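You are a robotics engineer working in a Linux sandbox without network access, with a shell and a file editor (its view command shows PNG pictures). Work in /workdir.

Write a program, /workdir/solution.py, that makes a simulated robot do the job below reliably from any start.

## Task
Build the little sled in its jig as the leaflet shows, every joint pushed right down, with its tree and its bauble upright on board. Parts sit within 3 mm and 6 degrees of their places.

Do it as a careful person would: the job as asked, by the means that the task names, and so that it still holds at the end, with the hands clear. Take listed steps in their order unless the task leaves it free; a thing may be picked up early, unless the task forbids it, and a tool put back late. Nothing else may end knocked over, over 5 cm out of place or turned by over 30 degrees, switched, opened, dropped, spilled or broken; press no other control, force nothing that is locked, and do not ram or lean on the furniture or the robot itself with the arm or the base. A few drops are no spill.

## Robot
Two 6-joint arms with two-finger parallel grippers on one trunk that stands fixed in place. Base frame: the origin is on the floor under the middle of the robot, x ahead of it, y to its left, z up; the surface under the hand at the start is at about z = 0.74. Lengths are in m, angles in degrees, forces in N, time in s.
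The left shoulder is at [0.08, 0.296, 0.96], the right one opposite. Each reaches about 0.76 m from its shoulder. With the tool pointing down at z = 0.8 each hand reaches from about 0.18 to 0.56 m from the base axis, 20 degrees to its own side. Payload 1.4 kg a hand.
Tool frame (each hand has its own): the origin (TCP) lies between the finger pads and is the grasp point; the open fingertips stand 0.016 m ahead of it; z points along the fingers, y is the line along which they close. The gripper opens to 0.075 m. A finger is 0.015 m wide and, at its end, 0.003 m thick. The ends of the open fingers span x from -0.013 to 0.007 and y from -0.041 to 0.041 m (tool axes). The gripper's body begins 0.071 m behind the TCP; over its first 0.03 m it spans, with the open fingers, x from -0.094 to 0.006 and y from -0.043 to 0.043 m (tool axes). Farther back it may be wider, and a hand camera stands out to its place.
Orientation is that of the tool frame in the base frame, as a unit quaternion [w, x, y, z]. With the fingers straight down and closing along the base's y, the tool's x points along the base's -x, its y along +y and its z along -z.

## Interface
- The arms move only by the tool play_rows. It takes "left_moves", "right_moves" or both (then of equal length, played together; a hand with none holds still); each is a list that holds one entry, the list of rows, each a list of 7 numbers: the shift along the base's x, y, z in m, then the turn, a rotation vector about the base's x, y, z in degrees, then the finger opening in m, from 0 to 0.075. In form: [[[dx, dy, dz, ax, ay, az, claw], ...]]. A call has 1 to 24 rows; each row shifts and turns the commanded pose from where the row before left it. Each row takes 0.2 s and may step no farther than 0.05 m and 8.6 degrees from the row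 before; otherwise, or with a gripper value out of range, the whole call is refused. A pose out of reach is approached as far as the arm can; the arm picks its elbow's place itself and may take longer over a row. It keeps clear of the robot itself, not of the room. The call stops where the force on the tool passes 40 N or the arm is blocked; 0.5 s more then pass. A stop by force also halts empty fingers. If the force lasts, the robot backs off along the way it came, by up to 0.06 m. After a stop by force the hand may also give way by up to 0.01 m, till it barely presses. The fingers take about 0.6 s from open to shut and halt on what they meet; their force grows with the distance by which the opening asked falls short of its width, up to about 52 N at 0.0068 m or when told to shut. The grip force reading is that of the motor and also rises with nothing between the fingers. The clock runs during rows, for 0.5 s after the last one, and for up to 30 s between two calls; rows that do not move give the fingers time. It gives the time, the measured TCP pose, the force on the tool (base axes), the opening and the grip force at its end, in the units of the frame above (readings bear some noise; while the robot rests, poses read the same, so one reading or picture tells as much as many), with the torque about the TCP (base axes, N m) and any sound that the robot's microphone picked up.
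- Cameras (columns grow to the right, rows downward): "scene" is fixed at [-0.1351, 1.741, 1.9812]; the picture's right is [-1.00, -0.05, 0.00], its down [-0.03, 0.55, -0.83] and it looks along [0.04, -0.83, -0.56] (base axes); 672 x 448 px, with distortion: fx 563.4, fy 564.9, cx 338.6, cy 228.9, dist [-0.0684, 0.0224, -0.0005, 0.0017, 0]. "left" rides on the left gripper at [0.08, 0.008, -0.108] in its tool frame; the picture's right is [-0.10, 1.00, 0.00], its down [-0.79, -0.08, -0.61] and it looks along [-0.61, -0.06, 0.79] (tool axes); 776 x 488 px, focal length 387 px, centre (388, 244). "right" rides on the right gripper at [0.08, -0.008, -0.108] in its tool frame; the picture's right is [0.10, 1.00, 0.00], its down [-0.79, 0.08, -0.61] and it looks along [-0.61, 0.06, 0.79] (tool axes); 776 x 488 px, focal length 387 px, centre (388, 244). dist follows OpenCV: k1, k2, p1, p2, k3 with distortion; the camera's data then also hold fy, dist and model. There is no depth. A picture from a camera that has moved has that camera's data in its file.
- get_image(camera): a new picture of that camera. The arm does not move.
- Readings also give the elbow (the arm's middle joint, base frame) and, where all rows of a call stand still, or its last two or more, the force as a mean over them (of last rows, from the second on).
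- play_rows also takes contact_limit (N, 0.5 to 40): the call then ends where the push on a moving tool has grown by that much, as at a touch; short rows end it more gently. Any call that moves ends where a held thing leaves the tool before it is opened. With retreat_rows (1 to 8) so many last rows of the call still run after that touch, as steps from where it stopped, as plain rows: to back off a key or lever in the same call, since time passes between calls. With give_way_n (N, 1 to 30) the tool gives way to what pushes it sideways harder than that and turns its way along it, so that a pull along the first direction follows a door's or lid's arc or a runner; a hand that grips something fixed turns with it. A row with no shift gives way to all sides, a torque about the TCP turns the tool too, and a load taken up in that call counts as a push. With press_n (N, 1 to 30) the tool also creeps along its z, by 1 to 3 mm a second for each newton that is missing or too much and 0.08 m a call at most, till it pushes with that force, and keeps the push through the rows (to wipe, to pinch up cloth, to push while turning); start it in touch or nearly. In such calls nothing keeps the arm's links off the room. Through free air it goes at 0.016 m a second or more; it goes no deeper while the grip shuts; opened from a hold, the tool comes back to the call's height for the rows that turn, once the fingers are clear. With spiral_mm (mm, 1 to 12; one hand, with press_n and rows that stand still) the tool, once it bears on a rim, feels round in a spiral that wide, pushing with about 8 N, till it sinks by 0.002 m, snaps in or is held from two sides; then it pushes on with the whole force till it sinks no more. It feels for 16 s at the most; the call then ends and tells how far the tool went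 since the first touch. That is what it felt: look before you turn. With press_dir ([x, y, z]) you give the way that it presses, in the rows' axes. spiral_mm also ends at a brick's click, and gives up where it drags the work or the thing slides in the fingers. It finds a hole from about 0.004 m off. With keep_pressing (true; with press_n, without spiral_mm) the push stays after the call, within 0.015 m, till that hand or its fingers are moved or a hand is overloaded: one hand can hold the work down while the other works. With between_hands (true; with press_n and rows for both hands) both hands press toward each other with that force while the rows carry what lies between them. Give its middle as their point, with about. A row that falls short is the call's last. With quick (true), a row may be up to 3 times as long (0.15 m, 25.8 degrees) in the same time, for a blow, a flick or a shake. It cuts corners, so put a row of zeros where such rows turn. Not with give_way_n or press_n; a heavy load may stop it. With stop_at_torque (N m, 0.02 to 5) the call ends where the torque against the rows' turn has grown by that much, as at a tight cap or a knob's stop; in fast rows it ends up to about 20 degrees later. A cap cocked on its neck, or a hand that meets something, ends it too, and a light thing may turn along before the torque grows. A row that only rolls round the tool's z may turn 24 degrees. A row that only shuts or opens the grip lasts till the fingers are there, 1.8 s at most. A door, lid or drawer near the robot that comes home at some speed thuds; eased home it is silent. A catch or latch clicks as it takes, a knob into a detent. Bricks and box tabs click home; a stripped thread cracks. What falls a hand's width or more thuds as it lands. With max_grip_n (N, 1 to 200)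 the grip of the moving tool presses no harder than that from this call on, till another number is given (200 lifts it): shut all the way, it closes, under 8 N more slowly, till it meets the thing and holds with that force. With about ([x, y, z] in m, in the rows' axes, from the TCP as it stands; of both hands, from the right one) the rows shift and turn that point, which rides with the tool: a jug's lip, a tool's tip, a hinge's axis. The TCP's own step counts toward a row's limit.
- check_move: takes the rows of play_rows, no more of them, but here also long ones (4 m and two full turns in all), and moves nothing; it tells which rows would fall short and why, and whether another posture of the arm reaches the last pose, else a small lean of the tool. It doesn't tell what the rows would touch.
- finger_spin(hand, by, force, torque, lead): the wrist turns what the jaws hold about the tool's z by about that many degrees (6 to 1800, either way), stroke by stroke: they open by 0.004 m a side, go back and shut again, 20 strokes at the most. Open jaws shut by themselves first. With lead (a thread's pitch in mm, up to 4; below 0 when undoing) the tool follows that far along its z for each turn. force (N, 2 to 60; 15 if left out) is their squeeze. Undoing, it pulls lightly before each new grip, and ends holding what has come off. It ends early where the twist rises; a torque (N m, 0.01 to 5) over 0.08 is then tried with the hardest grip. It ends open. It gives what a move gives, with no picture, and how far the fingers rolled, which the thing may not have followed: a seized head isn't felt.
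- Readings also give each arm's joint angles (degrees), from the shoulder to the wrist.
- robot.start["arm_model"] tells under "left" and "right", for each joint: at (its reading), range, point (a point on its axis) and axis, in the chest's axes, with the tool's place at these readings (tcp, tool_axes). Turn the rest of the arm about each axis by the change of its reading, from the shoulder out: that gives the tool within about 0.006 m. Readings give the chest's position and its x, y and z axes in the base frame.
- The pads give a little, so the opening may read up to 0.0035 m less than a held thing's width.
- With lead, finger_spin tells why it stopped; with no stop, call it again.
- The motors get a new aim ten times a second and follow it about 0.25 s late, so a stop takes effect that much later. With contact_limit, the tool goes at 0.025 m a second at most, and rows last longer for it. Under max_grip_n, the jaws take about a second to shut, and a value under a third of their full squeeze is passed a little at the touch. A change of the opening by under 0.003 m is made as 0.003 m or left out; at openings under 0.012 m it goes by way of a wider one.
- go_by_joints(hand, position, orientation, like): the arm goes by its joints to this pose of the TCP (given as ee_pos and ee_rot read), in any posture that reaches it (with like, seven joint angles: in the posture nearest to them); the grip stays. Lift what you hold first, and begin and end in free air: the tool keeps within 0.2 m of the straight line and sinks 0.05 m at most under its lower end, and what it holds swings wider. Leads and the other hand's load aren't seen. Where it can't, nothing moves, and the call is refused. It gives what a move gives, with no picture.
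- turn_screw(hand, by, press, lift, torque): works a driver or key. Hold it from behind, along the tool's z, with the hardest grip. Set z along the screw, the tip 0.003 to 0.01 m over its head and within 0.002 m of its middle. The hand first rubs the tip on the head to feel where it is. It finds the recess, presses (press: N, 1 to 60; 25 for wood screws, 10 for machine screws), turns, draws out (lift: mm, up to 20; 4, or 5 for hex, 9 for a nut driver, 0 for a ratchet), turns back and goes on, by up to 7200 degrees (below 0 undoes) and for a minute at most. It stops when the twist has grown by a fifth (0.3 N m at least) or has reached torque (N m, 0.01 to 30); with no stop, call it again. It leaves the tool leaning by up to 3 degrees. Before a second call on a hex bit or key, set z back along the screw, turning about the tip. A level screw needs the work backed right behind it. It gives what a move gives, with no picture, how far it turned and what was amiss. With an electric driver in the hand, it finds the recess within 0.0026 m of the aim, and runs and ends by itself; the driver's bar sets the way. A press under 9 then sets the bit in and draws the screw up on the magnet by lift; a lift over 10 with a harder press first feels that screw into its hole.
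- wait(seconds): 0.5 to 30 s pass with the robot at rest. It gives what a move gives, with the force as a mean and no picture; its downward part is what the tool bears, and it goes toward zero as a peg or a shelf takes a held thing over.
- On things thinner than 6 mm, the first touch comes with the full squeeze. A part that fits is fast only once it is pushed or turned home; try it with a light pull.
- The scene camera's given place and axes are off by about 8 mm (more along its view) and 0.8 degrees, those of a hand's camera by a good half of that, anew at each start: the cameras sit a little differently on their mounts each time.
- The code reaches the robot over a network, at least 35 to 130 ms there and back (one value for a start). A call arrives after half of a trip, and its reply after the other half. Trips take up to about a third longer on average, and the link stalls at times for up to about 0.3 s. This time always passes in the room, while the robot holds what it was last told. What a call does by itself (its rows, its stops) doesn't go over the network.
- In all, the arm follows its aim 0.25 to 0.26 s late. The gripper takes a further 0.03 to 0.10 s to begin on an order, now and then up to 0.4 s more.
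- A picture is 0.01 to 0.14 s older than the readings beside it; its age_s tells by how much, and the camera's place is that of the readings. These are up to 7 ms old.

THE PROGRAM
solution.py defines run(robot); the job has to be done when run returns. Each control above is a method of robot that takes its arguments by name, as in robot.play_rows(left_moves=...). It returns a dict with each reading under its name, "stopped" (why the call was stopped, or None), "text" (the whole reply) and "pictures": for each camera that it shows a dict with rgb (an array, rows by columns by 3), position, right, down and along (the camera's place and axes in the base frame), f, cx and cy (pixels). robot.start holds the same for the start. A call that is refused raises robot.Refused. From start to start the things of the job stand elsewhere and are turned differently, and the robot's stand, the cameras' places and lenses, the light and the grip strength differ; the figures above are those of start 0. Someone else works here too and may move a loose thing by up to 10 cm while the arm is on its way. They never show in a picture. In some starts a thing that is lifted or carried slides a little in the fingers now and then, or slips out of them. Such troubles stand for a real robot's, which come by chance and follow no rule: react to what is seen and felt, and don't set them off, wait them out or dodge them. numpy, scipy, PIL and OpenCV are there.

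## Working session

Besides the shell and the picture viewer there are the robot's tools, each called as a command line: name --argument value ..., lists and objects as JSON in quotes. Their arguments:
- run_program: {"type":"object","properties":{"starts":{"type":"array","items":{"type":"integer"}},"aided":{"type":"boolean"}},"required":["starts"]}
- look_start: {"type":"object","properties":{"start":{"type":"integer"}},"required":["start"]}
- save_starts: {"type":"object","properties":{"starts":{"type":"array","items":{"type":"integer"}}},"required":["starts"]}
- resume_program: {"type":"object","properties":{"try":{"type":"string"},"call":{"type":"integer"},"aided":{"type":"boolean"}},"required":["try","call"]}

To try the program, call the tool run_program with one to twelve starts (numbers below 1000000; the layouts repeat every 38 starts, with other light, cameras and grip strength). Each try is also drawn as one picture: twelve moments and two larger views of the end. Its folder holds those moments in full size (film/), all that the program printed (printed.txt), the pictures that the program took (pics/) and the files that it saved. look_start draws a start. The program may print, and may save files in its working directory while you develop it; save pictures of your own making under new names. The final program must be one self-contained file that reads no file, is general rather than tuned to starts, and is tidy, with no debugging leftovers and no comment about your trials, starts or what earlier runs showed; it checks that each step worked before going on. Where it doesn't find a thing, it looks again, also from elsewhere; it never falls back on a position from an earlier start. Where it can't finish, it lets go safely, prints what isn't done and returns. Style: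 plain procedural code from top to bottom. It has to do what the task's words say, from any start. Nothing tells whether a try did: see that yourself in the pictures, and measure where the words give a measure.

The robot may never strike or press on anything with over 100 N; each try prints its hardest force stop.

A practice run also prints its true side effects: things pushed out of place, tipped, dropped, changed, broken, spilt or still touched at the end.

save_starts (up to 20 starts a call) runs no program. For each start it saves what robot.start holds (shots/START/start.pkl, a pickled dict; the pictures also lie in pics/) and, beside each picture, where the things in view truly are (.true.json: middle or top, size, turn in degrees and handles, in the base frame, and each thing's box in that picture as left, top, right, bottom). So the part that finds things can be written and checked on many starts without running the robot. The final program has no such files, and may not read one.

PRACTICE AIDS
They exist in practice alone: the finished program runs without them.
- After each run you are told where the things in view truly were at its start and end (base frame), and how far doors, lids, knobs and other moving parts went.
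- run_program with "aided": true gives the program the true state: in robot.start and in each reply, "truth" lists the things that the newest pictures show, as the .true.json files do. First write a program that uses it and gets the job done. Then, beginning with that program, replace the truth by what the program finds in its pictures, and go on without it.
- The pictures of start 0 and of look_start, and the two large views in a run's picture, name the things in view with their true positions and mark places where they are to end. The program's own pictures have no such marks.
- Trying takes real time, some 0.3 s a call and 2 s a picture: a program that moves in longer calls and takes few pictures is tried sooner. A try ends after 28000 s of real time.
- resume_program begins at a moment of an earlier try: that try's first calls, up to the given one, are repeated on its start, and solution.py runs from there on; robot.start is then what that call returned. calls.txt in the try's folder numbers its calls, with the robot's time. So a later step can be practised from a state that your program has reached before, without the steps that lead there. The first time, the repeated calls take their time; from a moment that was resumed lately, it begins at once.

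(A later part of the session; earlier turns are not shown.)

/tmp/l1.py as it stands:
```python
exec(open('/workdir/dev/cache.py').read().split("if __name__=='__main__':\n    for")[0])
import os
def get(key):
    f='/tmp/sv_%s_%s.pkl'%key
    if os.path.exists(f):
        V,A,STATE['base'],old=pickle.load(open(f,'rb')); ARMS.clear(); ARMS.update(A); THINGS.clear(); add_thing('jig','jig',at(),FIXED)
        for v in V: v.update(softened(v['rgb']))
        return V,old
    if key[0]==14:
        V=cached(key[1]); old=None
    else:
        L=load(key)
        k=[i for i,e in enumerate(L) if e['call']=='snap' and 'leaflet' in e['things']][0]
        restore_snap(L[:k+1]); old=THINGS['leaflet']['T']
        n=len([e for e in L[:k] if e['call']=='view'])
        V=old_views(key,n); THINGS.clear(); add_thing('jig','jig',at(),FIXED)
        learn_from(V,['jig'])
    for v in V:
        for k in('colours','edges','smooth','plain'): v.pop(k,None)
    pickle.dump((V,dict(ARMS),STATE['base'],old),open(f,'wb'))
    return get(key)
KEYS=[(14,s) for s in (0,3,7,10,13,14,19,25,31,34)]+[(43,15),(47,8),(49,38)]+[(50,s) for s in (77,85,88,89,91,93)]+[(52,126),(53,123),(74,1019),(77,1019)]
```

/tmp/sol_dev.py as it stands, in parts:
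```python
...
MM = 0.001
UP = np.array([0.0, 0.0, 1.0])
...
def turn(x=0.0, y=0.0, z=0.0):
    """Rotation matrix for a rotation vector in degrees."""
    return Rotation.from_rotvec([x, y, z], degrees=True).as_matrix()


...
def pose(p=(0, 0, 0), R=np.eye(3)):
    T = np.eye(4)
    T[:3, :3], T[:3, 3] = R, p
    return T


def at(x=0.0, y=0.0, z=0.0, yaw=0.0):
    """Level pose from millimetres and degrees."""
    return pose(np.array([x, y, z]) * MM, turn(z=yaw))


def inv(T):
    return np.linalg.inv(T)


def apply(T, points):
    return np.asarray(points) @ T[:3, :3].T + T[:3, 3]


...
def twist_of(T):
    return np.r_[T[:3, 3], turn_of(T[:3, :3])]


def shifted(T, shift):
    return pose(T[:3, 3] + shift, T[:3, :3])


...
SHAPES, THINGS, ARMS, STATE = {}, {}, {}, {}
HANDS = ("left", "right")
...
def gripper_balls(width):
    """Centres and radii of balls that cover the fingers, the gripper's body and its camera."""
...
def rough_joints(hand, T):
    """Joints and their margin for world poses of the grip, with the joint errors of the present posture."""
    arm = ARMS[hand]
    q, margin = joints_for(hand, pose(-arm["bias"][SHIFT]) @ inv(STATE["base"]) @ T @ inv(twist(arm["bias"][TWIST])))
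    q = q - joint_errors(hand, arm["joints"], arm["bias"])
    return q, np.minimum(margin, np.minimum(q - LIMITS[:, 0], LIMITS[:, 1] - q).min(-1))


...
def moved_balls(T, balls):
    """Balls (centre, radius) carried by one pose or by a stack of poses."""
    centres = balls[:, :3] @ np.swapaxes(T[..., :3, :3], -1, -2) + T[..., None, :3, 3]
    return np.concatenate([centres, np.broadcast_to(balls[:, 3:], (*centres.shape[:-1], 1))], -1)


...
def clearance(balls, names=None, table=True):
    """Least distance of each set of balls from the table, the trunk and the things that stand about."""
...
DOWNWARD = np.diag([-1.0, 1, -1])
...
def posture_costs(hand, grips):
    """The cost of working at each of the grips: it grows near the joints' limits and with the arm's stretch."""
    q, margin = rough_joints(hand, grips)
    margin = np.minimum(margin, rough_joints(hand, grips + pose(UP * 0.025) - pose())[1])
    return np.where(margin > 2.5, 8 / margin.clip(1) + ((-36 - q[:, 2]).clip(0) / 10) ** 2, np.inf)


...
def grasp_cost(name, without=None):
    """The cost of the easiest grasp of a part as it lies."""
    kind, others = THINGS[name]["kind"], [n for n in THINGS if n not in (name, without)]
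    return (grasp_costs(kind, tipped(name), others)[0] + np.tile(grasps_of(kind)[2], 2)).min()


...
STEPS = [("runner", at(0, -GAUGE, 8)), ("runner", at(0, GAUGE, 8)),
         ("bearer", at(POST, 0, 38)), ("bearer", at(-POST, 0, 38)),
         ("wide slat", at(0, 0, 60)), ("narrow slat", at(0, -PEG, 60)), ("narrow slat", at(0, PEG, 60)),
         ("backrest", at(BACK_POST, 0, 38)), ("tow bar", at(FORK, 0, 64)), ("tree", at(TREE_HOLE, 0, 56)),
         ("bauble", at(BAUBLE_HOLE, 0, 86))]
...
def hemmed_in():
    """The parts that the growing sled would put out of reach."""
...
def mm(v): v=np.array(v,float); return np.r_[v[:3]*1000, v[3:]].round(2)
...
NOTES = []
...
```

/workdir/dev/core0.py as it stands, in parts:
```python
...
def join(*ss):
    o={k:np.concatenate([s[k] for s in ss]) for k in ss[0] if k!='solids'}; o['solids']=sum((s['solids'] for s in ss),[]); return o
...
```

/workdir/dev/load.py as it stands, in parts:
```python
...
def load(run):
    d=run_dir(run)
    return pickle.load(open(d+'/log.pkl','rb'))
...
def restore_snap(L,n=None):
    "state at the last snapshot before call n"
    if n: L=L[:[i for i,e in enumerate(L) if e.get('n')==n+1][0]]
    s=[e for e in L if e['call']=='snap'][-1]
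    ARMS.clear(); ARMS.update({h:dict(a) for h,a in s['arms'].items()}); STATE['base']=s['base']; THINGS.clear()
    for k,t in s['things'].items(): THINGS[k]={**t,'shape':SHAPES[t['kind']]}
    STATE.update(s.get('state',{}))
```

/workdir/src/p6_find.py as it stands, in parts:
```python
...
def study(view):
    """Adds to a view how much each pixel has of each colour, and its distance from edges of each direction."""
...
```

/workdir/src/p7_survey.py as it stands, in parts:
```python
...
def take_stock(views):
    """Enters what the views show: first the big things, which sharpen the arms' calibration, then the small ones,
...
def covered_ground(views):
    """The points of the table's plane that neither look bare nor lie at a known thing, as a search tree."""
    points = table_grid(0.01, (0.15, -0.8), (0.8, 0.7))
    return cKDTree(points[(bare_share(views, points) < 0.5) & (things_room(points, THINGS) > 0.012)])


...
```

```bash
cd /workdir; cat > /tmp/l5.py <<'E'
exec(open('/tmp/l1.py').read())
key=[(77,1019),(74,1019)][int(sys.argv[1])]
V,old=get(key); STATE['built']={}
for v in V: study(v)
take_stock(V); print(' | '.join(NOTES)); 
STATE.update(views=V, covered=covered_ground(V))
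for n in('tree','tow bar','bauble'): print(n,mm(twist_of(THINGS[n]['T'])),grasp_cost(n))
print(hemmed_in())
E
(python3 /tmp/l5.py 0 > /tmp/o0.txt 2>&1 &  python3 /tmp/l5.py 1 > /tmp/o1.txt 2>&1; wait); cat /tmp/o0.txt /tmp/o1.txt; grep -n "poke\|found\|backrest" runs/077_start1154/notes.txt | cut -c1-170 | head -90
```

```text
0 guess leaflet 1.75 | 0 guess rack 1.46 | 0 guess ornament rack 1.48 | 0 guess wide slat 1.25 | 0 guess narrow slat 1 1.34 | 0 guess narrow slat 2 1.24 | 0 guess slat rest 1.95 | 0 guess runner 1 1.36 | 0 guess runner 2 1.31 | 0 guess backrest 1.3 | 0 guess bearer 1 1.14 | 0 guess bearer 2 1.19 | 0 guess tow bar 1.48 | 0 guess bauble 1.77 | 0 guess tree 1.69
tree [ 127.59 -217.27   -0.01    0.02   -0.81   -0.68] 0.3061535795708007
tow bar [ 232.69 -241.71    7.32    0.96   -0.91   76.15] 2.0899139543704335
bauble [ 120.69 -137.01   22.13    1.66    0.36   -9.71] 0.39964362283131094
[]
0 guess leaflet 1.8 | 0 guess rack 1.45 | 0 guess ornament rack 1.47 | 0 guess wide slat 1.25 | 0 guess narrow slat 1 1.34 | 0 guess narrow slat 2 1.25 | 0 guess slat rest 1.94 | 0 guess runner 1 1.35 | 0 guess runner 2 1.3 | 0 guess backrest 1.29 | 0 guess bearer 1 1.17 | 0 guess bearer 2 1.19 | 0 guess tow bar 1.47 | 0 guess bauble 1.81 | 0 guess tree 1.7
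tree [ 127.66 -217.06   -0.02    0.02   -0.8    -0.79] 0.30698065349386755
tow bar [ 232.44 -241.69    7.36    0.86   -1.03   76.14] 2.085288670640274
bauble [ 120.96 -136.98   22.1     2.73    0.72  -10.03] 0.41812998475625
[]
11:32 guess backrest 1.68
153:490 backrest plan ('left', True, '22.3', '8') [69.0 1.0 104.3 -23.3 -7.8 87.0]
154:494 pick backrest 0.97 [0.2 -0.1 0.1 -0.6 0.3 -0.1] [-4.5 -5.9 48.5 0.2 -0.4 -0.4]
155:496 pick backrest 0.97 [0.1 0.1 0.2 -0.8 0.2 -0.1] [-3.7 -0.5 22.4 0.3 0.0 -0.0]
156:499 pick backrest 0.96 [0.1 -0.0 0.2 -0.7 0.2 -0.1] [0.9 1.4 3.0 -0.1 -0.1 0.1]
158:508 held backrest 0.78 [2.6 -0.1 8.5 -0.2 -8.1 -0.1]
159:513 over backrest 0.72 miss [1.6 0.2 0.2 -0.3 -0.8 -0.1]
160:515 over backrest 0.72 miss [0.4 0.0 3.2 -0.4 -0.5 -0.1]
174:563 backrest poke left 45 3.84 0
175:567 found 0.86 [3.0 1.0 10.7 -1.1 -21.7 -0.2]
176:571 found 0.86 [3.2 1.1 10.8 -1.1 -21.8 -0.3]
177:573 found 0.86 [3.2 1.0 10.8 -1.1 -21.8 -0.3]
179:582    poke [0.0 0.0 4.0] [-0.4 1.4 9.8] [-1.3 -21.8 -0.4] [0.5 1.5 0.3] [0.5 1.5 1.0] [0.5 1.3 -0.0] 0.87  [0.0 -0.9 2.0]
180:585    poke [0.8 -0.1 4.0] [0.1 1.6 9.6] [-0.9 -20.8 -0.3] [0.7 1.7 0.5] [0.8 1.8 1.4] [0.6 1.6 -0.1] 0.86  [0.0 -1.0 1.9]
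181:588    poke [1.5 -0.2 5.8] [0.3 1.8 9.4] [-0.6 -19.2 -0.3] [0.7 2.0 0.5] [0.9 2.0 1.4] [0.6 1.8 -0.2] 0.90  [0.1 -0.9 1.9]
182:591    poke [2.3 -0.3 7.8] [1.0 2.0 8.7] [-0.5 -15.7 -0.4] [0.8 2.2 0.4] [1.1 2.3 1.4] [0.7 1.9 -0.3] 0.92  [0.1 -0.3 1.9]
183:594    poke [2.9 -0.5 7.8] [1.8 2.3 8.8] [-0.4 -8.7 -0.6] [0.9 2.4 0.4] [1.1 2.5 1.2] [0.6 1.9 -0.3] 0.92  [0.0 -0.2 1.9]
184:597    poke [3.4 -0.6 7.8] [2.5 2.4 8.8] [-0.1 -1.8 -0.4] [0.9 2.5 0.4] [1.3 2.7 1.1] [0.5 1.8 -0.1] 0.91  [0.0 -0.2 1.9]
185:600    poke [2.7 -0.8 10.1] [2.4 2.3 8.7] [-0.1 -1.3 -0.3] [1.0 2.5 0.3] [1.3 2.8 1.1] [0.6 1.7 -0.1] 0.91  [-0.1 -0.3 1.8]
186:603    poke [2.0 -1.0 12.7] [2.4 2.3 8.7] [0.1 -1.2 -0.3] [1.1 2.5 0.4] [1.5 2.9 1.2] [0.6 1.7 -0.1] 0.91  [-0.0 -0.3 1.7]
187:606    poke [1.4 -1.2 15.6] [2.4 2.4 8.0] [0.5 -2.5 -0.1] [1.1 2.6 0.4] [1.4 3.0 1.3] [0.7 1.6 -0.1] 0.91  [0.0 -0.3 1.7]
188:609    poke [1.3 -2.3 19.0] [2.1 2.3 7.6] [0.6 -3.7 -0.0] [1.1 2.6 0.4] [1.3 2.9 1.2] [0.7 1.6 -0.1] 0.91  [0.2 -0.3 1.6]
189:612    poke [1.8 -3.4 22.9] [2.1 2.2 7.4] [0.7 -4.4 -0.1] [1.1 2.5 0.3] [1.3 2.8 1.1] [0.7 1.5 -0.1] 0.91  [0.2 -0.3 1.5]
190:615    poke [2.7 -4.4 26.0] [1.9 2.5 7.4] [1.5 -3.9 -0.2] [1.0 2.2 0.1] [1.2 2.7 0.6] [0.8 1.4 -0.2] 0.64  [1.1 -0.5 -0.2]
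191:618    poke [3.3 -5.3 26.0] [1.1 0.6 4.1] [2.1 0.1 -0.1] [0.8 0.8 0.1] [0.8 1.1 -0.2] [0.7 1.1 -0.1] 0.80  [0.6 -4.0 1.2]
192:624 found 0.95 [0.9 0.8 5.1 4.9 0.1 -0.3]
193:625 backrest poke left 45 3.84 25
194:629 found 0.94 [0.6 1.1 5.3 5.3 0.2 0.1]
195:634 found 0.95 [0.2 0.8 5.5 5.3 0.4 0.0]
196:637 found 0.95 [0.1 0.7 5.6 5.4 0.4 0.1]
198:645    poke [0.0 0.0 4.0] [0.2 -0.2 5.4] [5.2 -0.1 -0.1] [0.3 0.3 0.3] [0.0 0.6 0.2] [0.5 0.1 0.7] 0.93  [1.0 26.4 1.1]
199:648    poke [-0.0 0.0 4.0] [0.2 -0.4 5.2] [5.5 -0.1 -0.0] [0.3 0.0 0.2] [0.0 0.2 0.1] [0.5 -0.1 0.7] 0.94  [1.0 26.4 1.1]
200:651    poke [-0.0 0.1 5.8] [0.2 -0.8 4.9] [5.4 0.3 -0.2] [0.2 -0.3 0.3] [-0.1 0.0 -0.0] [0.5 -0.3 0.8] 0.92  [0.9 26.3 1.0]
201:654    poke [-0.1 0.4 7.8] [0.1 -1.0 4.6] [5.5 0.1 -0.1] [0.2 -0.5 0.4] [-0.0 -0.2 -0.1] [0.5 -0.5 1.0] 0.93  [1.0 26.3 1.1]
202:657    poke [-0.2 0.6 10.1] [0.1 -1.2 4.1] [5.4 -0.7 -0.1] [0.3 -0.8 0.6] [-0.1 -0.6 -0.2] [0.6 -0.6 1.3] 0.94  [0.9 26.3 1.0]
203:660    poke [0.0 1.0 12.7] [0.2 0.6 0.5] [0.9 -3.4 -0.1] [-0.0 0.4 1.2] [-0.1 0.6 1.5] [0.3 0.1 1.4] 0.91  [0.3 21.4 -0.3]
204:663    poke [0.8 0.6 12.7] [0.5 0.9 -0.4] [0.0 -1.0 -0.1] [0.1 0.9 1.0] [-0.0 1.0 1.3] [0.4 0.6 1.3] 0.90  [0.2 21.2 -0.5]
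205:666    poke [0.8 -0.1 19.5] [0.5 0.9 -0.7] [0.1 -0.6 -0.1] [0.2 0.9 0.7] [-0.0 1.1 1.0] [0.4 0.6 1.1] 0.90  [0.2 21.2 -0.6]
206:671 found 0.92 [0.9 1.7 -0.7 -0.2 -2.0 0.0]
```

```bash
cd /workdir; ls -la runs/07[2-8]*/log.pkl | awk '{print $5,$9}'; grep -h "poke" runs/077_start{1116,1152,1138}/notes.txt runs/074*/notes.txt | cut -c1-75 | awk '{print}' | head -120
```

```text
17003662 runs/072_start1002/log.pkl
8833793 runs/073_start1002/log.pkl
29756463 runs/074_start1019/log.pkl
26591 runs/075_start1078/log.pkl
8722680 runs/076_start1078/log.pkl
38911636 runs/077_start1019/log.pkl
587 backrest poke left 45 3.85 0
613    poke [0.0 0.0 4.0] [0.2 2.4 8.0] [-0.2 -21.0 -0.1] [0.1 2.8 1.2] [-0
616    poke [0.8 -0.5 4.0] [0.9 2.7 7.7] [0.4 -19.2 0.0] [0.7 3.2 1.4] [0.5
619    poke [1.5 -1.1 5.8] [1.2 2.9 7.7] [0.8 -17.4 0.1] [0.8 3.4 1.2] [0.6
622    poke [2.3 -1.8 7.8] [1.7 3.2 7.7] [1.1 -13.7 0.2] [1.2 3.6 1.4] [1.1
625    poke [2.9 -2.3 7.8] [2.2 3.3 7.9] [1.7 -8.0 0.0] [1.2 3.6 1.3] [1.1 
628    poke [3.4 -2.3 7.8] [1.7 3.3 7.7] [1.3 -7.0 -0.5] [0.7 3.4 1.0] [0.8
634 backrest poke left 45 3.79 25
653    poke [0.0 0.0 4.0] [1.7 2.9 7.8] [-2.2 -7.4 1.5] [0.8 3.0 0.9] [0.5 
656    poke [0.8 -0.6 4.0] [1.6 2.7 7.8] [-1.8 -6.6 1.5] [0.6 2.6 0.7] [0.3
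659    poke [1.5 -1.2 5.8] [1.6 2.4 7.6] [-1.5 -4.1 1.5] [0.5 2.4 0.8] [0.3
662    poke [1.8 -1.7 7.8] [1.6 2.1 7.7] [-1.2 -1.6 1.5] [0.6 2.0 0.8] [0.3
665    poke [1.6 -2.1 10.1] [1.6 1.7 8.1] [-0.8 -0.1 1.5] [0.3 1.3 0.8] [0.
668    poke [1.1 -2.4 12.7] [1.5 1.5 8.0] [-0.9 -1.5 1.6] [0.4 1.1 0.9] [0.
671    poke [1.1 -2.7 15.6] [1.4 1.3 8.1] [-1.1 -2.0 1.5] [0.4 0.8 1.0] [0.
674    poke [1.3 -2.9 19.0] [1.4 1.1 7.8] [-1.4 -2.2 1.4] [0.4 0.7 1.0] [0.
677    poke [1.7 -3.1 22.9] [1.5 1.3 7.4] [-1.6 -2.6 1.5] [0.4 0.9 0.9] [0.
680    poke [2.1 -3.4 26.0] [1.6 1.5 6.8] [-2.4 -2.4 1.5] [0.5 1.0 0.8] [0.
683    poke [2.4 -3.9 26.0] [1.6 1.4 6.8] [-2.4 -1.7 1.4] [0.5 0.9 0.9] [0.
686    poke [2.3 -4.2 26.0] [1.6 1.5 6.6] [-2.7 -1.4 1.5] [0.5 1.0 0.8] [0.
689    poke [2.1 -4.5 26.0] [1.8 1.9 6.4] [-2.5 -1.4 1.2] [0.2 0.5 1.1] [0.
695 backrest poke left 45 4.21 -9.76
715    poke [0.0 0.0 4.0] [1.2 2.2 6.5] [-4.0 -0.3 1.5] [0.1 1.3 1.1] [0.1 
718    poke [-0.1 -0.5 4.0] [1.1 2.4 6.1] [-4.4 -1.0 1.5] [0.1 1.8 0.9] [-0
721    poke [-0.1 -1.0 5.8] [1.2 2.6 5.9] [-4.6 -0.8 1.5] [0.2 2.2 0.9] [0.
724    poke [-0.1 -1.6 7.8] [1.0 2.5 5.9] [-4.7 -1.6 1.5] [0.1 2.3 1.0] [0.
727    poke [0.0 -2.2 10.1] [0.9 2.3 5.8] [-4.7 -2.0 1.4] [0.1 2.3 1.1] [0.
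730    poke [0.3 -2.7 12.7] [0.8 2.3 5.5] [-4.5 -2.1 1.1] [0.1 2.4 1.1] [0.
733    poke [0.7 -3.3 15.6] [0.2 2.3 4.6] [-3.5 -2.2 0.2] [0.3 2.4 1.1] [0.
736    poke [1.2 -3.8 15.6] [0.3 2.3 4.4] [-3.5 -1.8 0.1] [0.4 2.5 1.1] [0.
739    poke [1.5 -4.4 19.0] [-0.1 1.2 0.5] [0.8 -3.4 -0.4] [0.5 2.8 1.0] [0
746 backrest poke left 45 3.83 25
765    poke [0.0 0.0 4.0] [0.4 1.9 -0.3] [0.8 -0.0 -0.1] [0.7 2.3 1.1] [0.3
768    poke [-0.0 -0.4 4.0] [0.5 1.8 -0.4] [0.9 0.2 -0.2] [0.8 2.2 0.5] [0.
771    poke [-0.1 -0.8 5.8] [0.5 1.6 -0.4] [0.8 0.1 -0.2] [0.8 2.0 0.4] [0.
774    poke [-0.2 -1.1 7.8] [0.5 1.6 -0.5] [0.8 -0.0 -0.2] [0.8 1.9 0.4] [0
777    poke [-0.3 -1.5 10.1] [0.3 1.3 -0.4] [0.6 -0.7 -0.2] [0.8 1.6 0.5] [
780    poke [-0.1 -1.7 12.7] [0.1 1.0 -0.3] [0.3 -1.5 -0.1] [0.7 1.1 0.8] [
783    poke [0.4 -2.0 19.5] [0.1 0.6 0.0] [0.4 -2.0 -0.2] [0.7 0.8 1.0] [1.
602 backrest poke left 35 2.62 13.3
621    poke [0.0 0.0 4.0] [1.0 0.8 5.2] [-0.1 -15.7 -0.3] [-0.2 0.9 0.1] [-
624    poke [0.8 -0.2 4.0] [1.0 0.7 5.2] [0.1 -13.1 -0.4] [-0.1 0.9 0.1] [-
627    poke [1.5 -0.3 5.8] [1.0 0.8 5.1] [0.1 -9.8 -0.4] [-0.1 0.9 0.1] [-0
630    poke [2.3 -0.5 7.8] [0.9 0.8 4.6] [0.7 -1.4 -0.5] [-0.1 0.7 0.2] [-0
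633    poke [1.9 -0.7 10.1] [0.7 0.7 4.1] [1.4 4.4 -0.6] [-0.1 0.7 0.2] [-0
636    poke [0.4 -0.8 10.1] [0.5 0.8 3.9] [1.5 4.5 -0.6] [-0.2 0.6 0.2] [-0
639    poke [-0.7 -0.9 10.1] [0.4 0.4 2.9] [2.5 -2.0 -0.6] [-0.2 0.7 0.2] [
642    poke [-0.2 -0.9 10.1] [0.5 0.4 2.7] [2.8 -1.9 -0.6] [-0.2 0.6 0.2] [
645    poke [0.2 -0.9 12.7] [0.5 0.4 2.5] [2.9 -1.7 -0.5] [-0.2 0.6 0.2] [-
648    poke [0.5 -0.9 15.6] [0.5 0.2 2.5] [2.8 0.3 -0.5] [-0.2 0.4 0.4] [0.
651    poke [0.1 -0.8 19.0] [0.1 0.2 -0.3] [-0.0 0.1 -0.4] [-0.2 0.3 0.4] [
654    poke [-0.0 -0.8 26.0] [-0.0 0.1 -0.5] [-0.0 0.1 -0.4] [-0.3 0.2 0.4]
597 backrest poke left 35 2.46 7.31
621    poke [0.0 0.0 4.0] [0.5 0.6 5.8] [0.2 -14.8 -0.2] [0.4 0.5 0.1] [0.3
624    poke [0.8 -0.1 4.0] [0.7 0.5 5.7] [0.2 -13.5 -0.2] [0.6 0.6 0.2] [0.
627    poke [1.5 -0.2 5.8] [0.8 0.5 5.4] [0.6 -9.6 -0.3] [0.7 0.6 0.1] [0.5
630    poke [2.3 -0.4 7.8] [0.9 0.5 4.9] [1.2 -2.0 -0.4] [0.8 0.6 0.2] [0.6
633    poke [2.1 -0.5 10.1] [0.7 0.3 4.4] [1.9 5.0 -0.5] [0.8 0.4 0.2] [0.6
636    poke [0.5 -0.5 10.1] [0.2 0.5 1.4] [1.6 1.7 -0.5] [0.8 0.5 0.2] [0.5
639    poke [-0.1 -0.5 10.1] [0.3 0.4 -0.0] [0.2 -0.9 -0.3] [0.8 0.5 0.1] [
642    poke [0.1 -0.6 16.1] [0.4 0.3 -0.2] [-0.1 -1.0 -0.4] [0.8 0.5 0.1] [
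533 backrest poke left 35 2.45 25
555    poke [0.0 0.0 4.0] [1.0 1.6 5.1] [-0.4 -15.2 0.0] [0.6 2.2 0.6] [0.7
558    poke [0.8 -0.3 4.0] [1.0 1.5 5.0] [-0.3 -11.5 -0.0] [0.7 2.1 0.5] [0
561    poke [1.5 -0.7 5.8] [0.9 1.3 5.0] [-0.0 -8.3 -0.1] [0.7 1.7 0.3] [0.
564    poke [2.3 -0.9 7.8] [0.8 1.1 4.8] [1.5 0.7 -0.2] [0.5 1.4 0.3] [0.5 
567    poke [1.5 -1.1 10.1] [0.4 0.8 4.4] [2.1 3.4 -0.2] [0.4 1.1 0.3] [0.4
570    poke [0.4 -1.2 10.1] [0.4 0.8 4.3] [2.1 3.3 -0.1] [0.4 1.0 0.3] [0.4
573    poke [-0.5 -1.3 10.1] [0.2 0.8 3.8] [2.1 0.3 -0.3] [0.3 1.1 0.3] [0.
576    poke [-0.5 -1.4 12.7] [0.1 0.8 3.6] [2.2 -0.4 -0.4] [0.2 1.1 0.3] [0
579    poke [-0.4 -1.5 15.6] [0.2 0.8 2.9] [3.0 -0.8 -0.4] [0.2 1.2 0.3] [0
582    poke [-0.1 -1.7 19.0] [0.2 0.8 2.7] [3.0 -0.6 -0.4] [0.3 1.1 0.2] [0
585    poke [0.0 -1.8 22.9] [0.3 0.7 2.2] [2.7 -0.4 -0.4] [0.3 1.1 0.2] [0.
588    poke [0.0 -2.0 26.0] [0.1 0.8 -0.7] [-0.0 -0.5 -0.3] [0.3 1.1 0.2] [
591    poke [0.1 -2.2 26.0] [0.1 0.8 -0.9] [-0.1 -0.0 -0.4] [0.2 1.1 0.2] [
603 backrest poke left 45 3.86 0
624    poke [0.0 0.0 4.0] [1.8 1.5 8.5] [-0.5 -14.0 -1.3] [-1.7 0.6 1.3] [-
630 backrest poke left 45 3.88 0
649    poke [0.0 0.0 4.0] [1.6 1.8 9.4] [0.2 -14.7 -0.9] [-1.5 0.6 1.3] [-1
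655 backrest poke left 45 3.88 0
680    poke [0.0 0.0 4.0] [1.2 0.8 10.4] [-0.3 -15.8 -0.5] [-1.3 0.0 1.3] [
686 backrest poke left 45 3.88 0
708    poke [0.0 0.0 4.0] [1.2 2.2 13.9] [1.1 -17.8 -0.4] [-1.4 0.5 1.1] [-
749 backrest poke left 45 3.87 11.8
772    poke [0.0 0.0 4.0] [-1.1 0.9 2.1] [2.2 -4.9 -3.5] [-1.5 -0.1 1.4] [-
811 backrest poke left 45 3.89 9.16
835    poke [0.0 0.0 4.0] [-2.8 0.9 2.4] [1.4 -2.3 -1.4] [-1.5 0.3 1.3] [-1
```

```bash
cd /workdir; cat > /tmp/p1.py <<'E'
exec(open('/workdir/dev/load.py').read())
L=load((76,1078)); restore_snap(L)
place=dict(STEPS)['backrest']; THINGS['backrest'].update(T=shifted(place,UP*.008),hand=None)
for a in ARMS.values(): a['holds']=None
others=[n for n in THINGS if n!='backrest']
spot=np.array([4,0,80])*MM
print(mm(twist_of(inv(STATE['base']))))
for hand in HANDS:
  for side in(-1,1):
    for lean in range(40,76,5):
        out=[]
        for sw in(-30,-15,0,15,30):
            H=pose(R=turn(y=-lean)@DOWNWARD@turn(z=90*side)@turn(y=sw))@at(2,-16*side,-6)
            G=np.array([pose(apply(shifted(place,UP*h),spot))@H for h in(0,.01)])
            q,m=rough_joints(hand,G)
            out.append('%5.1f/%2.0f/%3.0f'%(posture_costs(hand,G).sum(),clearance(moved_balls(G,gripper_balls(.032)),others).min()*1000,q[0,2]))
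        up=apply(H,(0,.016*side,.016))[2]>apply(H,(0,-.016*side,.016))[2]
        print(hand,side,lean,up,*out)
E
python3 /tmp/p1.py
```

```text
[565.62  82.39 740.     0.     0.     0.09]
left -1 40 True   inf/20/-53   3.6/21/-27   1.5/22/-16   1.1/21/-13   0.9/21/-15
left -1 45 True   inf/18/-39   3.0/19/-19   1.4/20/ -9   1.0/19/ -7   0.9/19/-10
left -1 50 True   inf/17/-30   2.4/18/-12   1.3/19/ -4   1.0/18/ -2   0.9/18/ -6
left -1 55 True   inf/17/-22   2.0/17/ -6   1.2/18/  1   0.9/17/  2   0.8/16/ -2
left -1 60 True   inf/17/-16   1.6/17/ -2   1.1/17/  5   0.9/17/  5   0.8/14/  0
left -1 65 True   5.2/17/-11   1.3/17/  2   1.0/17/  8   0.8/15/  8   0.8/11/  2
left -1 70 True   2.4/16/ -8   1.1/16/  4   0.9/16/ 10   0.8/11/  9   0.7/ 8/  3
left -1 75 True   1.5/ 8/ -5   0.9/11/  6   0.8/11/ 10   0.7/ 7/ 10   0.7/ 4/  4
left 1 40 True   0.4/20/-12   0.4/21/-21   0.8/22/-37   inf/21/-77   inf/21/-77
left 1 45 True   0.4/18/ -6   0.3/19/-13   0.5/20/-28   inf/19/-59   inf/18/-77
left 1 50 True   0.4/17/ -1   0.4/18/ -8   0.4/19/-20   2.8/18/-45   inf/13/-77
left 1 55 True   0.4/17/  3   0.4/17/ -3   0.3/18/-15   0.7/17/-36   inf/ 8/-77
left 1 60 True   0.4/17/  6   0.4/17/  1   0.3/17/-10   0.5/17/-29   inf/ 3/-77
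left 1 65 True   0.4/17/  9   0.4/17/  4   0.4/17/ -7   0.4/15/-25   inf/-1/-72
left 1 70 True   0.4/16/ 10   0.4/16/  5   0.4/16/ -5   0.4/11/-21   9.4/-5/-55
left 1 75 True   0.5/ 8/ 11   0.4/10/  6   0.4/11/ -3   0.4/ 7/-19   4.0/-7/-48
right -1 40 True   inf/20/-61   inf/21/-77   inf/22/-77   inf/21/-77   inf/21/-77
right -1 45 True   3.7/18/-46   inf/19/-77   inf/20/-77   inf/19/-77   inf/19/-77
right -1 50 True   0.8/17/-38   inf/18/-73   inf/19/-77   inf/18/-77   inf/18/-77
right -1 55 True   0.5/17/-31   8.2/17/-53   inf/18/-77   inf/17/-77   inf/16/-77
right -1 60 True   0.5/17/-27   2.3/17/-44   inf/17/-77   inf/17/-77   inf/14/-77
right -1 65 True   0.4/17/-24   0.8/17/-39   inf/17/-77   inf/15/-77   inf/11/-77
right -1 70 True   0.4/16/-22   0.6/16/-35   inf/16/-77   inf/11/-77   inf/ 8/-77
right -1 75 True   0.4/ 8/-21   0.6/11/-34   inf/11/-76   inf/ 7/-77   inf/ 4/-77
right 1 40 True   inf/20/-77   inf/21/-77   inf/22/-77   9.9/21/-52   3.4/21/-44
right 1 45 True   inf/18/-77   inf/19/-77   inf/20/-65   3.0/19/-41   1.7/18/-36
right 1 50 True   inf/17/-77   inf/18/-77   8.0/19/-48   1.9/18/-33   1.5/13/-31
right 1 55 True   inf/17/-77   inf/17/-77   3.2/18/-38   1.6/17/-27   1.2/ 8/-26
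right 1 60 True   inf/17/-77   inf/17/-61   2.1/17/-32   1.3/17/-23   1.1/ 3/-23
right 1 65 True   inf/17/-77   inf/17/-49   1.5/17/-27   1.1/15/-20   1.0/-1/-21
right 1 70 True   inf/16/-77   3.2/16/-42   1.2/16/-24   0.9/11/-18   0.8/-5/-20
right 1 75 True   inf/ 8/-77   1.5/10/-38   1.0/11/-22   0.8/ 7/-17   0.8/-7/-19
```

```bash
cd /workdir; for r in 077_start1116 077_start1154 077_start1152 077_start1138; do echo $r; awk '/tree plan/{f=1} f' runs/$r/notes.txt | grep -v "drive\|feel\|guess" | cut -c1-150 | tail -22; done
```

```text
077_start1116
1007 narrow slat 2 again ('left', '8.9')
1010 pick narrow slat 2 0.68 [0.0 0.1 0.6 -0.2 0.5 -0.0] [-0.8 -0.1 46.8 -0.1 -0.4 -0.1]
1013 pick narrow slat 2 0.69 [0.1 0.2 0.6 -0.3 0.6 -0.0] [1.5 -0.9 22.8 -0.0 -0.4 -0.1]
1017 pick narrow slat 2 0.68 [0.3 0.3 0.7 -0.4 0.4 0.0] [-0.2 -0.9 2.5 -0.2 -0.2 -0.1]
1019 width 0.019 50 [0.0 0.0 2.6 -0.1 -0.2 -0.1]
1046 sled r2(0.1 -0.0 -0.1 -1.5 -0.0 0.0|0.9) r1(0.1 0.1 -0.2 -0.7 -0.1 -0.1|0.9) b1(-0.1 0.8 -0.1 -0.1 0.2 -0.0|0.8) b2(-0.1 0.9 0.7 -0.8 1.1 -0.1|0.
1053 cap [52.5 -118.8 35.0 -8.2 16.7 -6.1]
1053 bauble plan ('right', True, '6.4', '45') [11.8 0.0 91.7 0.0 -55.0 0.0]
1056 pick bauble 0.68 [-1.7 -0.1 -0.2 0.0 -0.0 0.0] [1.3 1.6 50.9 0.3 -0.6 -0.0]
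1058 pick bauble 0.70 [-1.5 0.1 -0.1 0.0 -0.0 0.0] [0.2 0.9 22.0 0.1 -0.0 0.1]
1061 pick bauble 0.82 [-1.8 0.2 -0.2 0.0 -0.0 0.0] [0.4 0.1 0.8 0.0 -0.0 -0.0]
1062 width 0.044 10.5 [0.0 -2.0 -5.7 -0.2 0.5 -0.2]
1069 held bauble 0.56 [-1.2 0.0 -0.9 -0.4 0.9 0.5]
1069 TROUBLE badly held
1073 held bauble 0.64 [-0.8 -0.0 -0.0 1.1 5.5 -1.8]
1078 over bauble 0.59 miss [0.8 -0.4 1.1 0.1 0.2 0.1]
1083 down [2.5 1.6 3.2 0.6 -0.7 0.2] 5
1097 cap [50.6 -118.9 34.7 53.1 10.0 -9.8]
1097 bauble plan None None
1111 cap [51.2 -118.9 35.1 53.0 11.1 -9.5]
1111 bauble plan None None
1113 FIN ['bauble not fitted'] 1881
077_start1154
872 bauble plan ('right', True, '6.4', '45') [12.8 -2.6 92.4 8.7 -49.5 18.7]
876 pick bauble 0.69 [-1.2 2.7 0.7 0.0 0.0 0.0] [-9.3 2.1 48.1 -0.0 -0.3 -0.3]
879 pick bauble 0.66 [-1.1 2.2 0.7 0.0 -0.0 0.0] [-3.1 4.4 21.1 0.3 -0.4 0.2]
883 pick bauble 0.62 [-1.4 2.2 0.9 0.0 -0.0 -0.0] [0.6 0.3 -1.0 -0.0 0.2 -0.1]
884 width 0.0439 13.5 [0.3 0.1 -3.1 -0.1 0.3 -0.1]
891 held bauble 0.77 [-0.8 0.2 -2.5 1.9 -0.0 -2.2]
891 TROUBLE badly held
896 held bauble 0.81 [-0.4 0.0 -0.1 0.3 -0.2 -0.6]
900 over bauble 0.66 miss [0.7 -2.3 -2.2 -0.1 -0.2 -0.4]
905 down [0.7 0.7 2.9 -0.0 -0.3 0.2] 5
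940 cap [53.7 -119.3 35.0 -35.6 -58.0 -8.4]
940 bauble plan ('right', True, '13.1', '45') [9.4 -1.9 95.0 4.4 -49.9 9.4]
945 pick bauble 0.76 [0.3 0.6 0.0 0.0 -0.0 -0.0] [-10.6 -11.5 46.3 0.4 -0.1 -0.1]
947 pick bauble 0.72 [0.4 0.7 0.0 0.0 -0.0 -0.0] [-3.6 -6.1 18.1 -0.1 0.1 -0.2]
951 pick bauble 0.71 [0.3 0.5 -0.0 0.0 -0.0 -0.0] [0.8 0.1 1.6 -0.0 -0.2 0.1]
952 width 0.0439 7.7 [0.8 -0.0 0.6 -0.1 -0.1 0.1]
959 held bauble 0.81 [0.8 -0.2 -0.8 -0.6 0.0 0.8]
963 over bauble 0.78 miss [0.7 0.1 1.0 0.2 -0.0 -0.1]
967 over bauble 0.80 miss [0.2 0.3 2.6 0.0 0.2 -0.0]
971 down [-0.6 -0.3 0.6 0.1 -0.2 -0.0] 4
985 sled r2(-0.5 -0.1 -0.0 -1.2 -0.0 -0.0|0.9) r1(-0.4 0.2 -0.1 -0.5 -0.1 -0.0|0.9) b1(-0.6 0.5 0.1 -0.2 0.1 0.0|0.8) b2(-0.5 0.8 0.2 -0.1 0.6 0.0|0.8
987 FIN [] 1784
077_start1152
888 bauble plan ('right', True, '4.7', '45') [16.4 -1.3 90.6 7.0 -39.6 19.2]
891 pick bauble 0.68 [-0.9 0.1 0.1 -0.0 0.0 -0.0] [0.9 0.6 47.8 0.2 -0.2 -0.4]
893 pick bauble 0.70 [-0.7 0.0 0.3 -0.0 0.0 -0.0] [1.0 0.7 20.7 -0.2 0.0 0.1]
897 pick bauble 0.71 [-1.6 0.1 0.4 -0.0 0.0 -0.0] [2.7 0.1 2.9 0.1 -0.5 -0.1]
901 width 0.0439 10.7 [-0.2 -0.0 -2.1 0.2 0.4 -0.2]
906 held bauble 0.52 [-0.6 0.1 1.2 -0.1 -0.0 -0.0]
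910 over bauble 0.34 miss [0.5 0.2 1.5 0.0 -0.1 -0.1]
914 down [0.6 -0.1 0.7 0.3 -0.4 -0.1] 4
928 sled r2(0.3 -0.0 -0.1 -1.1 -0.0 0.1|0.8) r1(0.4 0.1 -0.0 -0.3 -0.1 -0.0|0.8) b1(0.2 0.6 -0.0 -0.0 -0.5 0.1|0.8) b2(0.3 0.4 -0.0 -0.2 0.2 0.0|0.7) 
928 FAULT [] ['bauble']
928 bauble plan ('left', True, '2.1', '45') [17.8 1.3 91.4 -6.5 -24.4 -29.5]
933 pick bauble 0.55 [1.4 0.6 -0.1 0.0 -0.0 0.0] [-0.7 0.8 49.4 -0.1 -0.6 0.3]
935 pick bauble 0.50 [2.0 0.7 -0.1 0.0 0.0 0.0] [-2.2 0.6 20.9 -0.1 0.2 0.2]
941 pick bauble 0.52 [1.9 0.7 -0.2 0.0 0.0 0.0] [0.6 0.4 1.2 0.2 -0.1 0.1]
942 width 0.0439 8.8 [0.2 0.5 -2.0 0.2 -0.1 0.1]
948 held bauble 0.60 [1.8 0.0 0.1 -0.7 -0.2 0.3]
953 over bauble 0.52 miss [1.3 -0.0 0.1 -0.1 0.1 0.1]
958 over bauble 0.55 miss [0.7 0.9 0.7 0.4 0.5 0.2]
963 over bauble 0.57 miss [0.5 0.5 -0.2 0.1 0.2 0.0]
966 down [-1.1 0.5 0.2 -0.1 0.2 0.3] 3
979 sled r2(0.1 -0.0 -0.1 -1.3 -0.0 0.1|0.8) r1(0.0 0.1 -0.1 -0.5 -0.1 -0.1|0.8) b1(0.0 0.6 -0.1 -0.1 -0.7 0.2|0.8) b2(-0.0 0.7 -0.1 -0.0 0.2 0.2|0.7)
982 FIN [] 1784
077_start1138
741 width 0.0259 31.8 [0.0 0.1 -0.5 0.2 0.2 0.0]
747 lean 0.72 [0.2 0.1 -0.2 1.1 0.6 -0.1]
747 held tree 0.72 [0.2 0.1 -0.2 0.0 0.6 -0.1]
751 over tree 0.66 miss [-0.3 -1.8 -0.2 -0.5 0.6 -0.1]
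759 over tree 0.59 miss [-0.6 -1.1 1.6 -0.7 0.7 -0.0]
762 over tree 0.64 miss [-0.3 -0.9 -0.1 -0.6 0.7 -0.0]
767 down [-0.4 0.7 9.8 0.2 -0.4 0.1] 5
812 sled r2(-0.1 0.0 0.1 -0.6 0.0 -0.0|0.7) r1(0.1 0.0 -0.2 -0.0 0.1 0.1|0.8) b2(0.4 0.2 -0.1 -0.2 0.2 0.1|0.8) b1(0.1 0.3 -0.1 -0.1 0.0 0.0|0.8) wt(0
812 FAULT [] ['backrest']
820 sled r2(-0.0 0.0 0.1 -0.9 -0.0 -0.1|0.9) r1(-0.0 0.1 -0.2 -0.2 0.1 -0.0|0.8) b2(-0.1 0.3 -0.0 -0.3 0.4 -0.1|0.8) b1(-0.1 0.5 -0.1 -0.1 -0.1 0.1|0.
827 cap [-40.2 -118.5 22.3 -0.2 0.4 -10.3]
827 bauble plan ('left', True, '1.5', '45') [18.8 1.0 91.8 -5.2 -14.4 -39.8]
830 pick bauble 0.80 [-1.0 0.5 -0.1 -0.0 -0.0 0.0] [3.5 -2.6 48.0 -0.1 -0.5 -0.3]
832 pick bauble 0.84 [-1.3 0.4 -0.1 -0.0 -0.0 0.0] [-0.0 0.1 21.8 -0.1 -0.5 0.1]
836 pick bauble 0.64 [-1.4 -0.1 0.0 -0.0 -0.0 0.0] [0.2 0.7 -1.1 0.1 -0.1 -0.1]
837 width 0.0439 11.7 [0.4 0.9 -1.3 -0.1 -0.3 -0.1]
843 held bauble 0.76 [-0.6 -0.1 -0.3 -0.7 -0.4 0.2]
851 over bauble 0.62 miss [-0.4 -0.9 -1.6 -0.0 0.0 0.0]
855 over bauble 0.76 miss [-0.6 0.7 0.3 0.2 0.2 -0.3]
860 down [0.7 -0.0 1.5 -0.2 -0.6 0.1] 5
873 sled r2(0.1 -0.1 0.0 -1.0 -0.1 -0.0|0.9) r1(0.0 0.1 -0.2 -0.3 0.0 -0.0|0.9) b2(0.1 0.5 -0.1 -0.2 0.1 0.1|0.8) b1(0.0 0.5 -0.1 -0.1 -0.1 0.1|0.8) w
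875 FIN [] 1587
```

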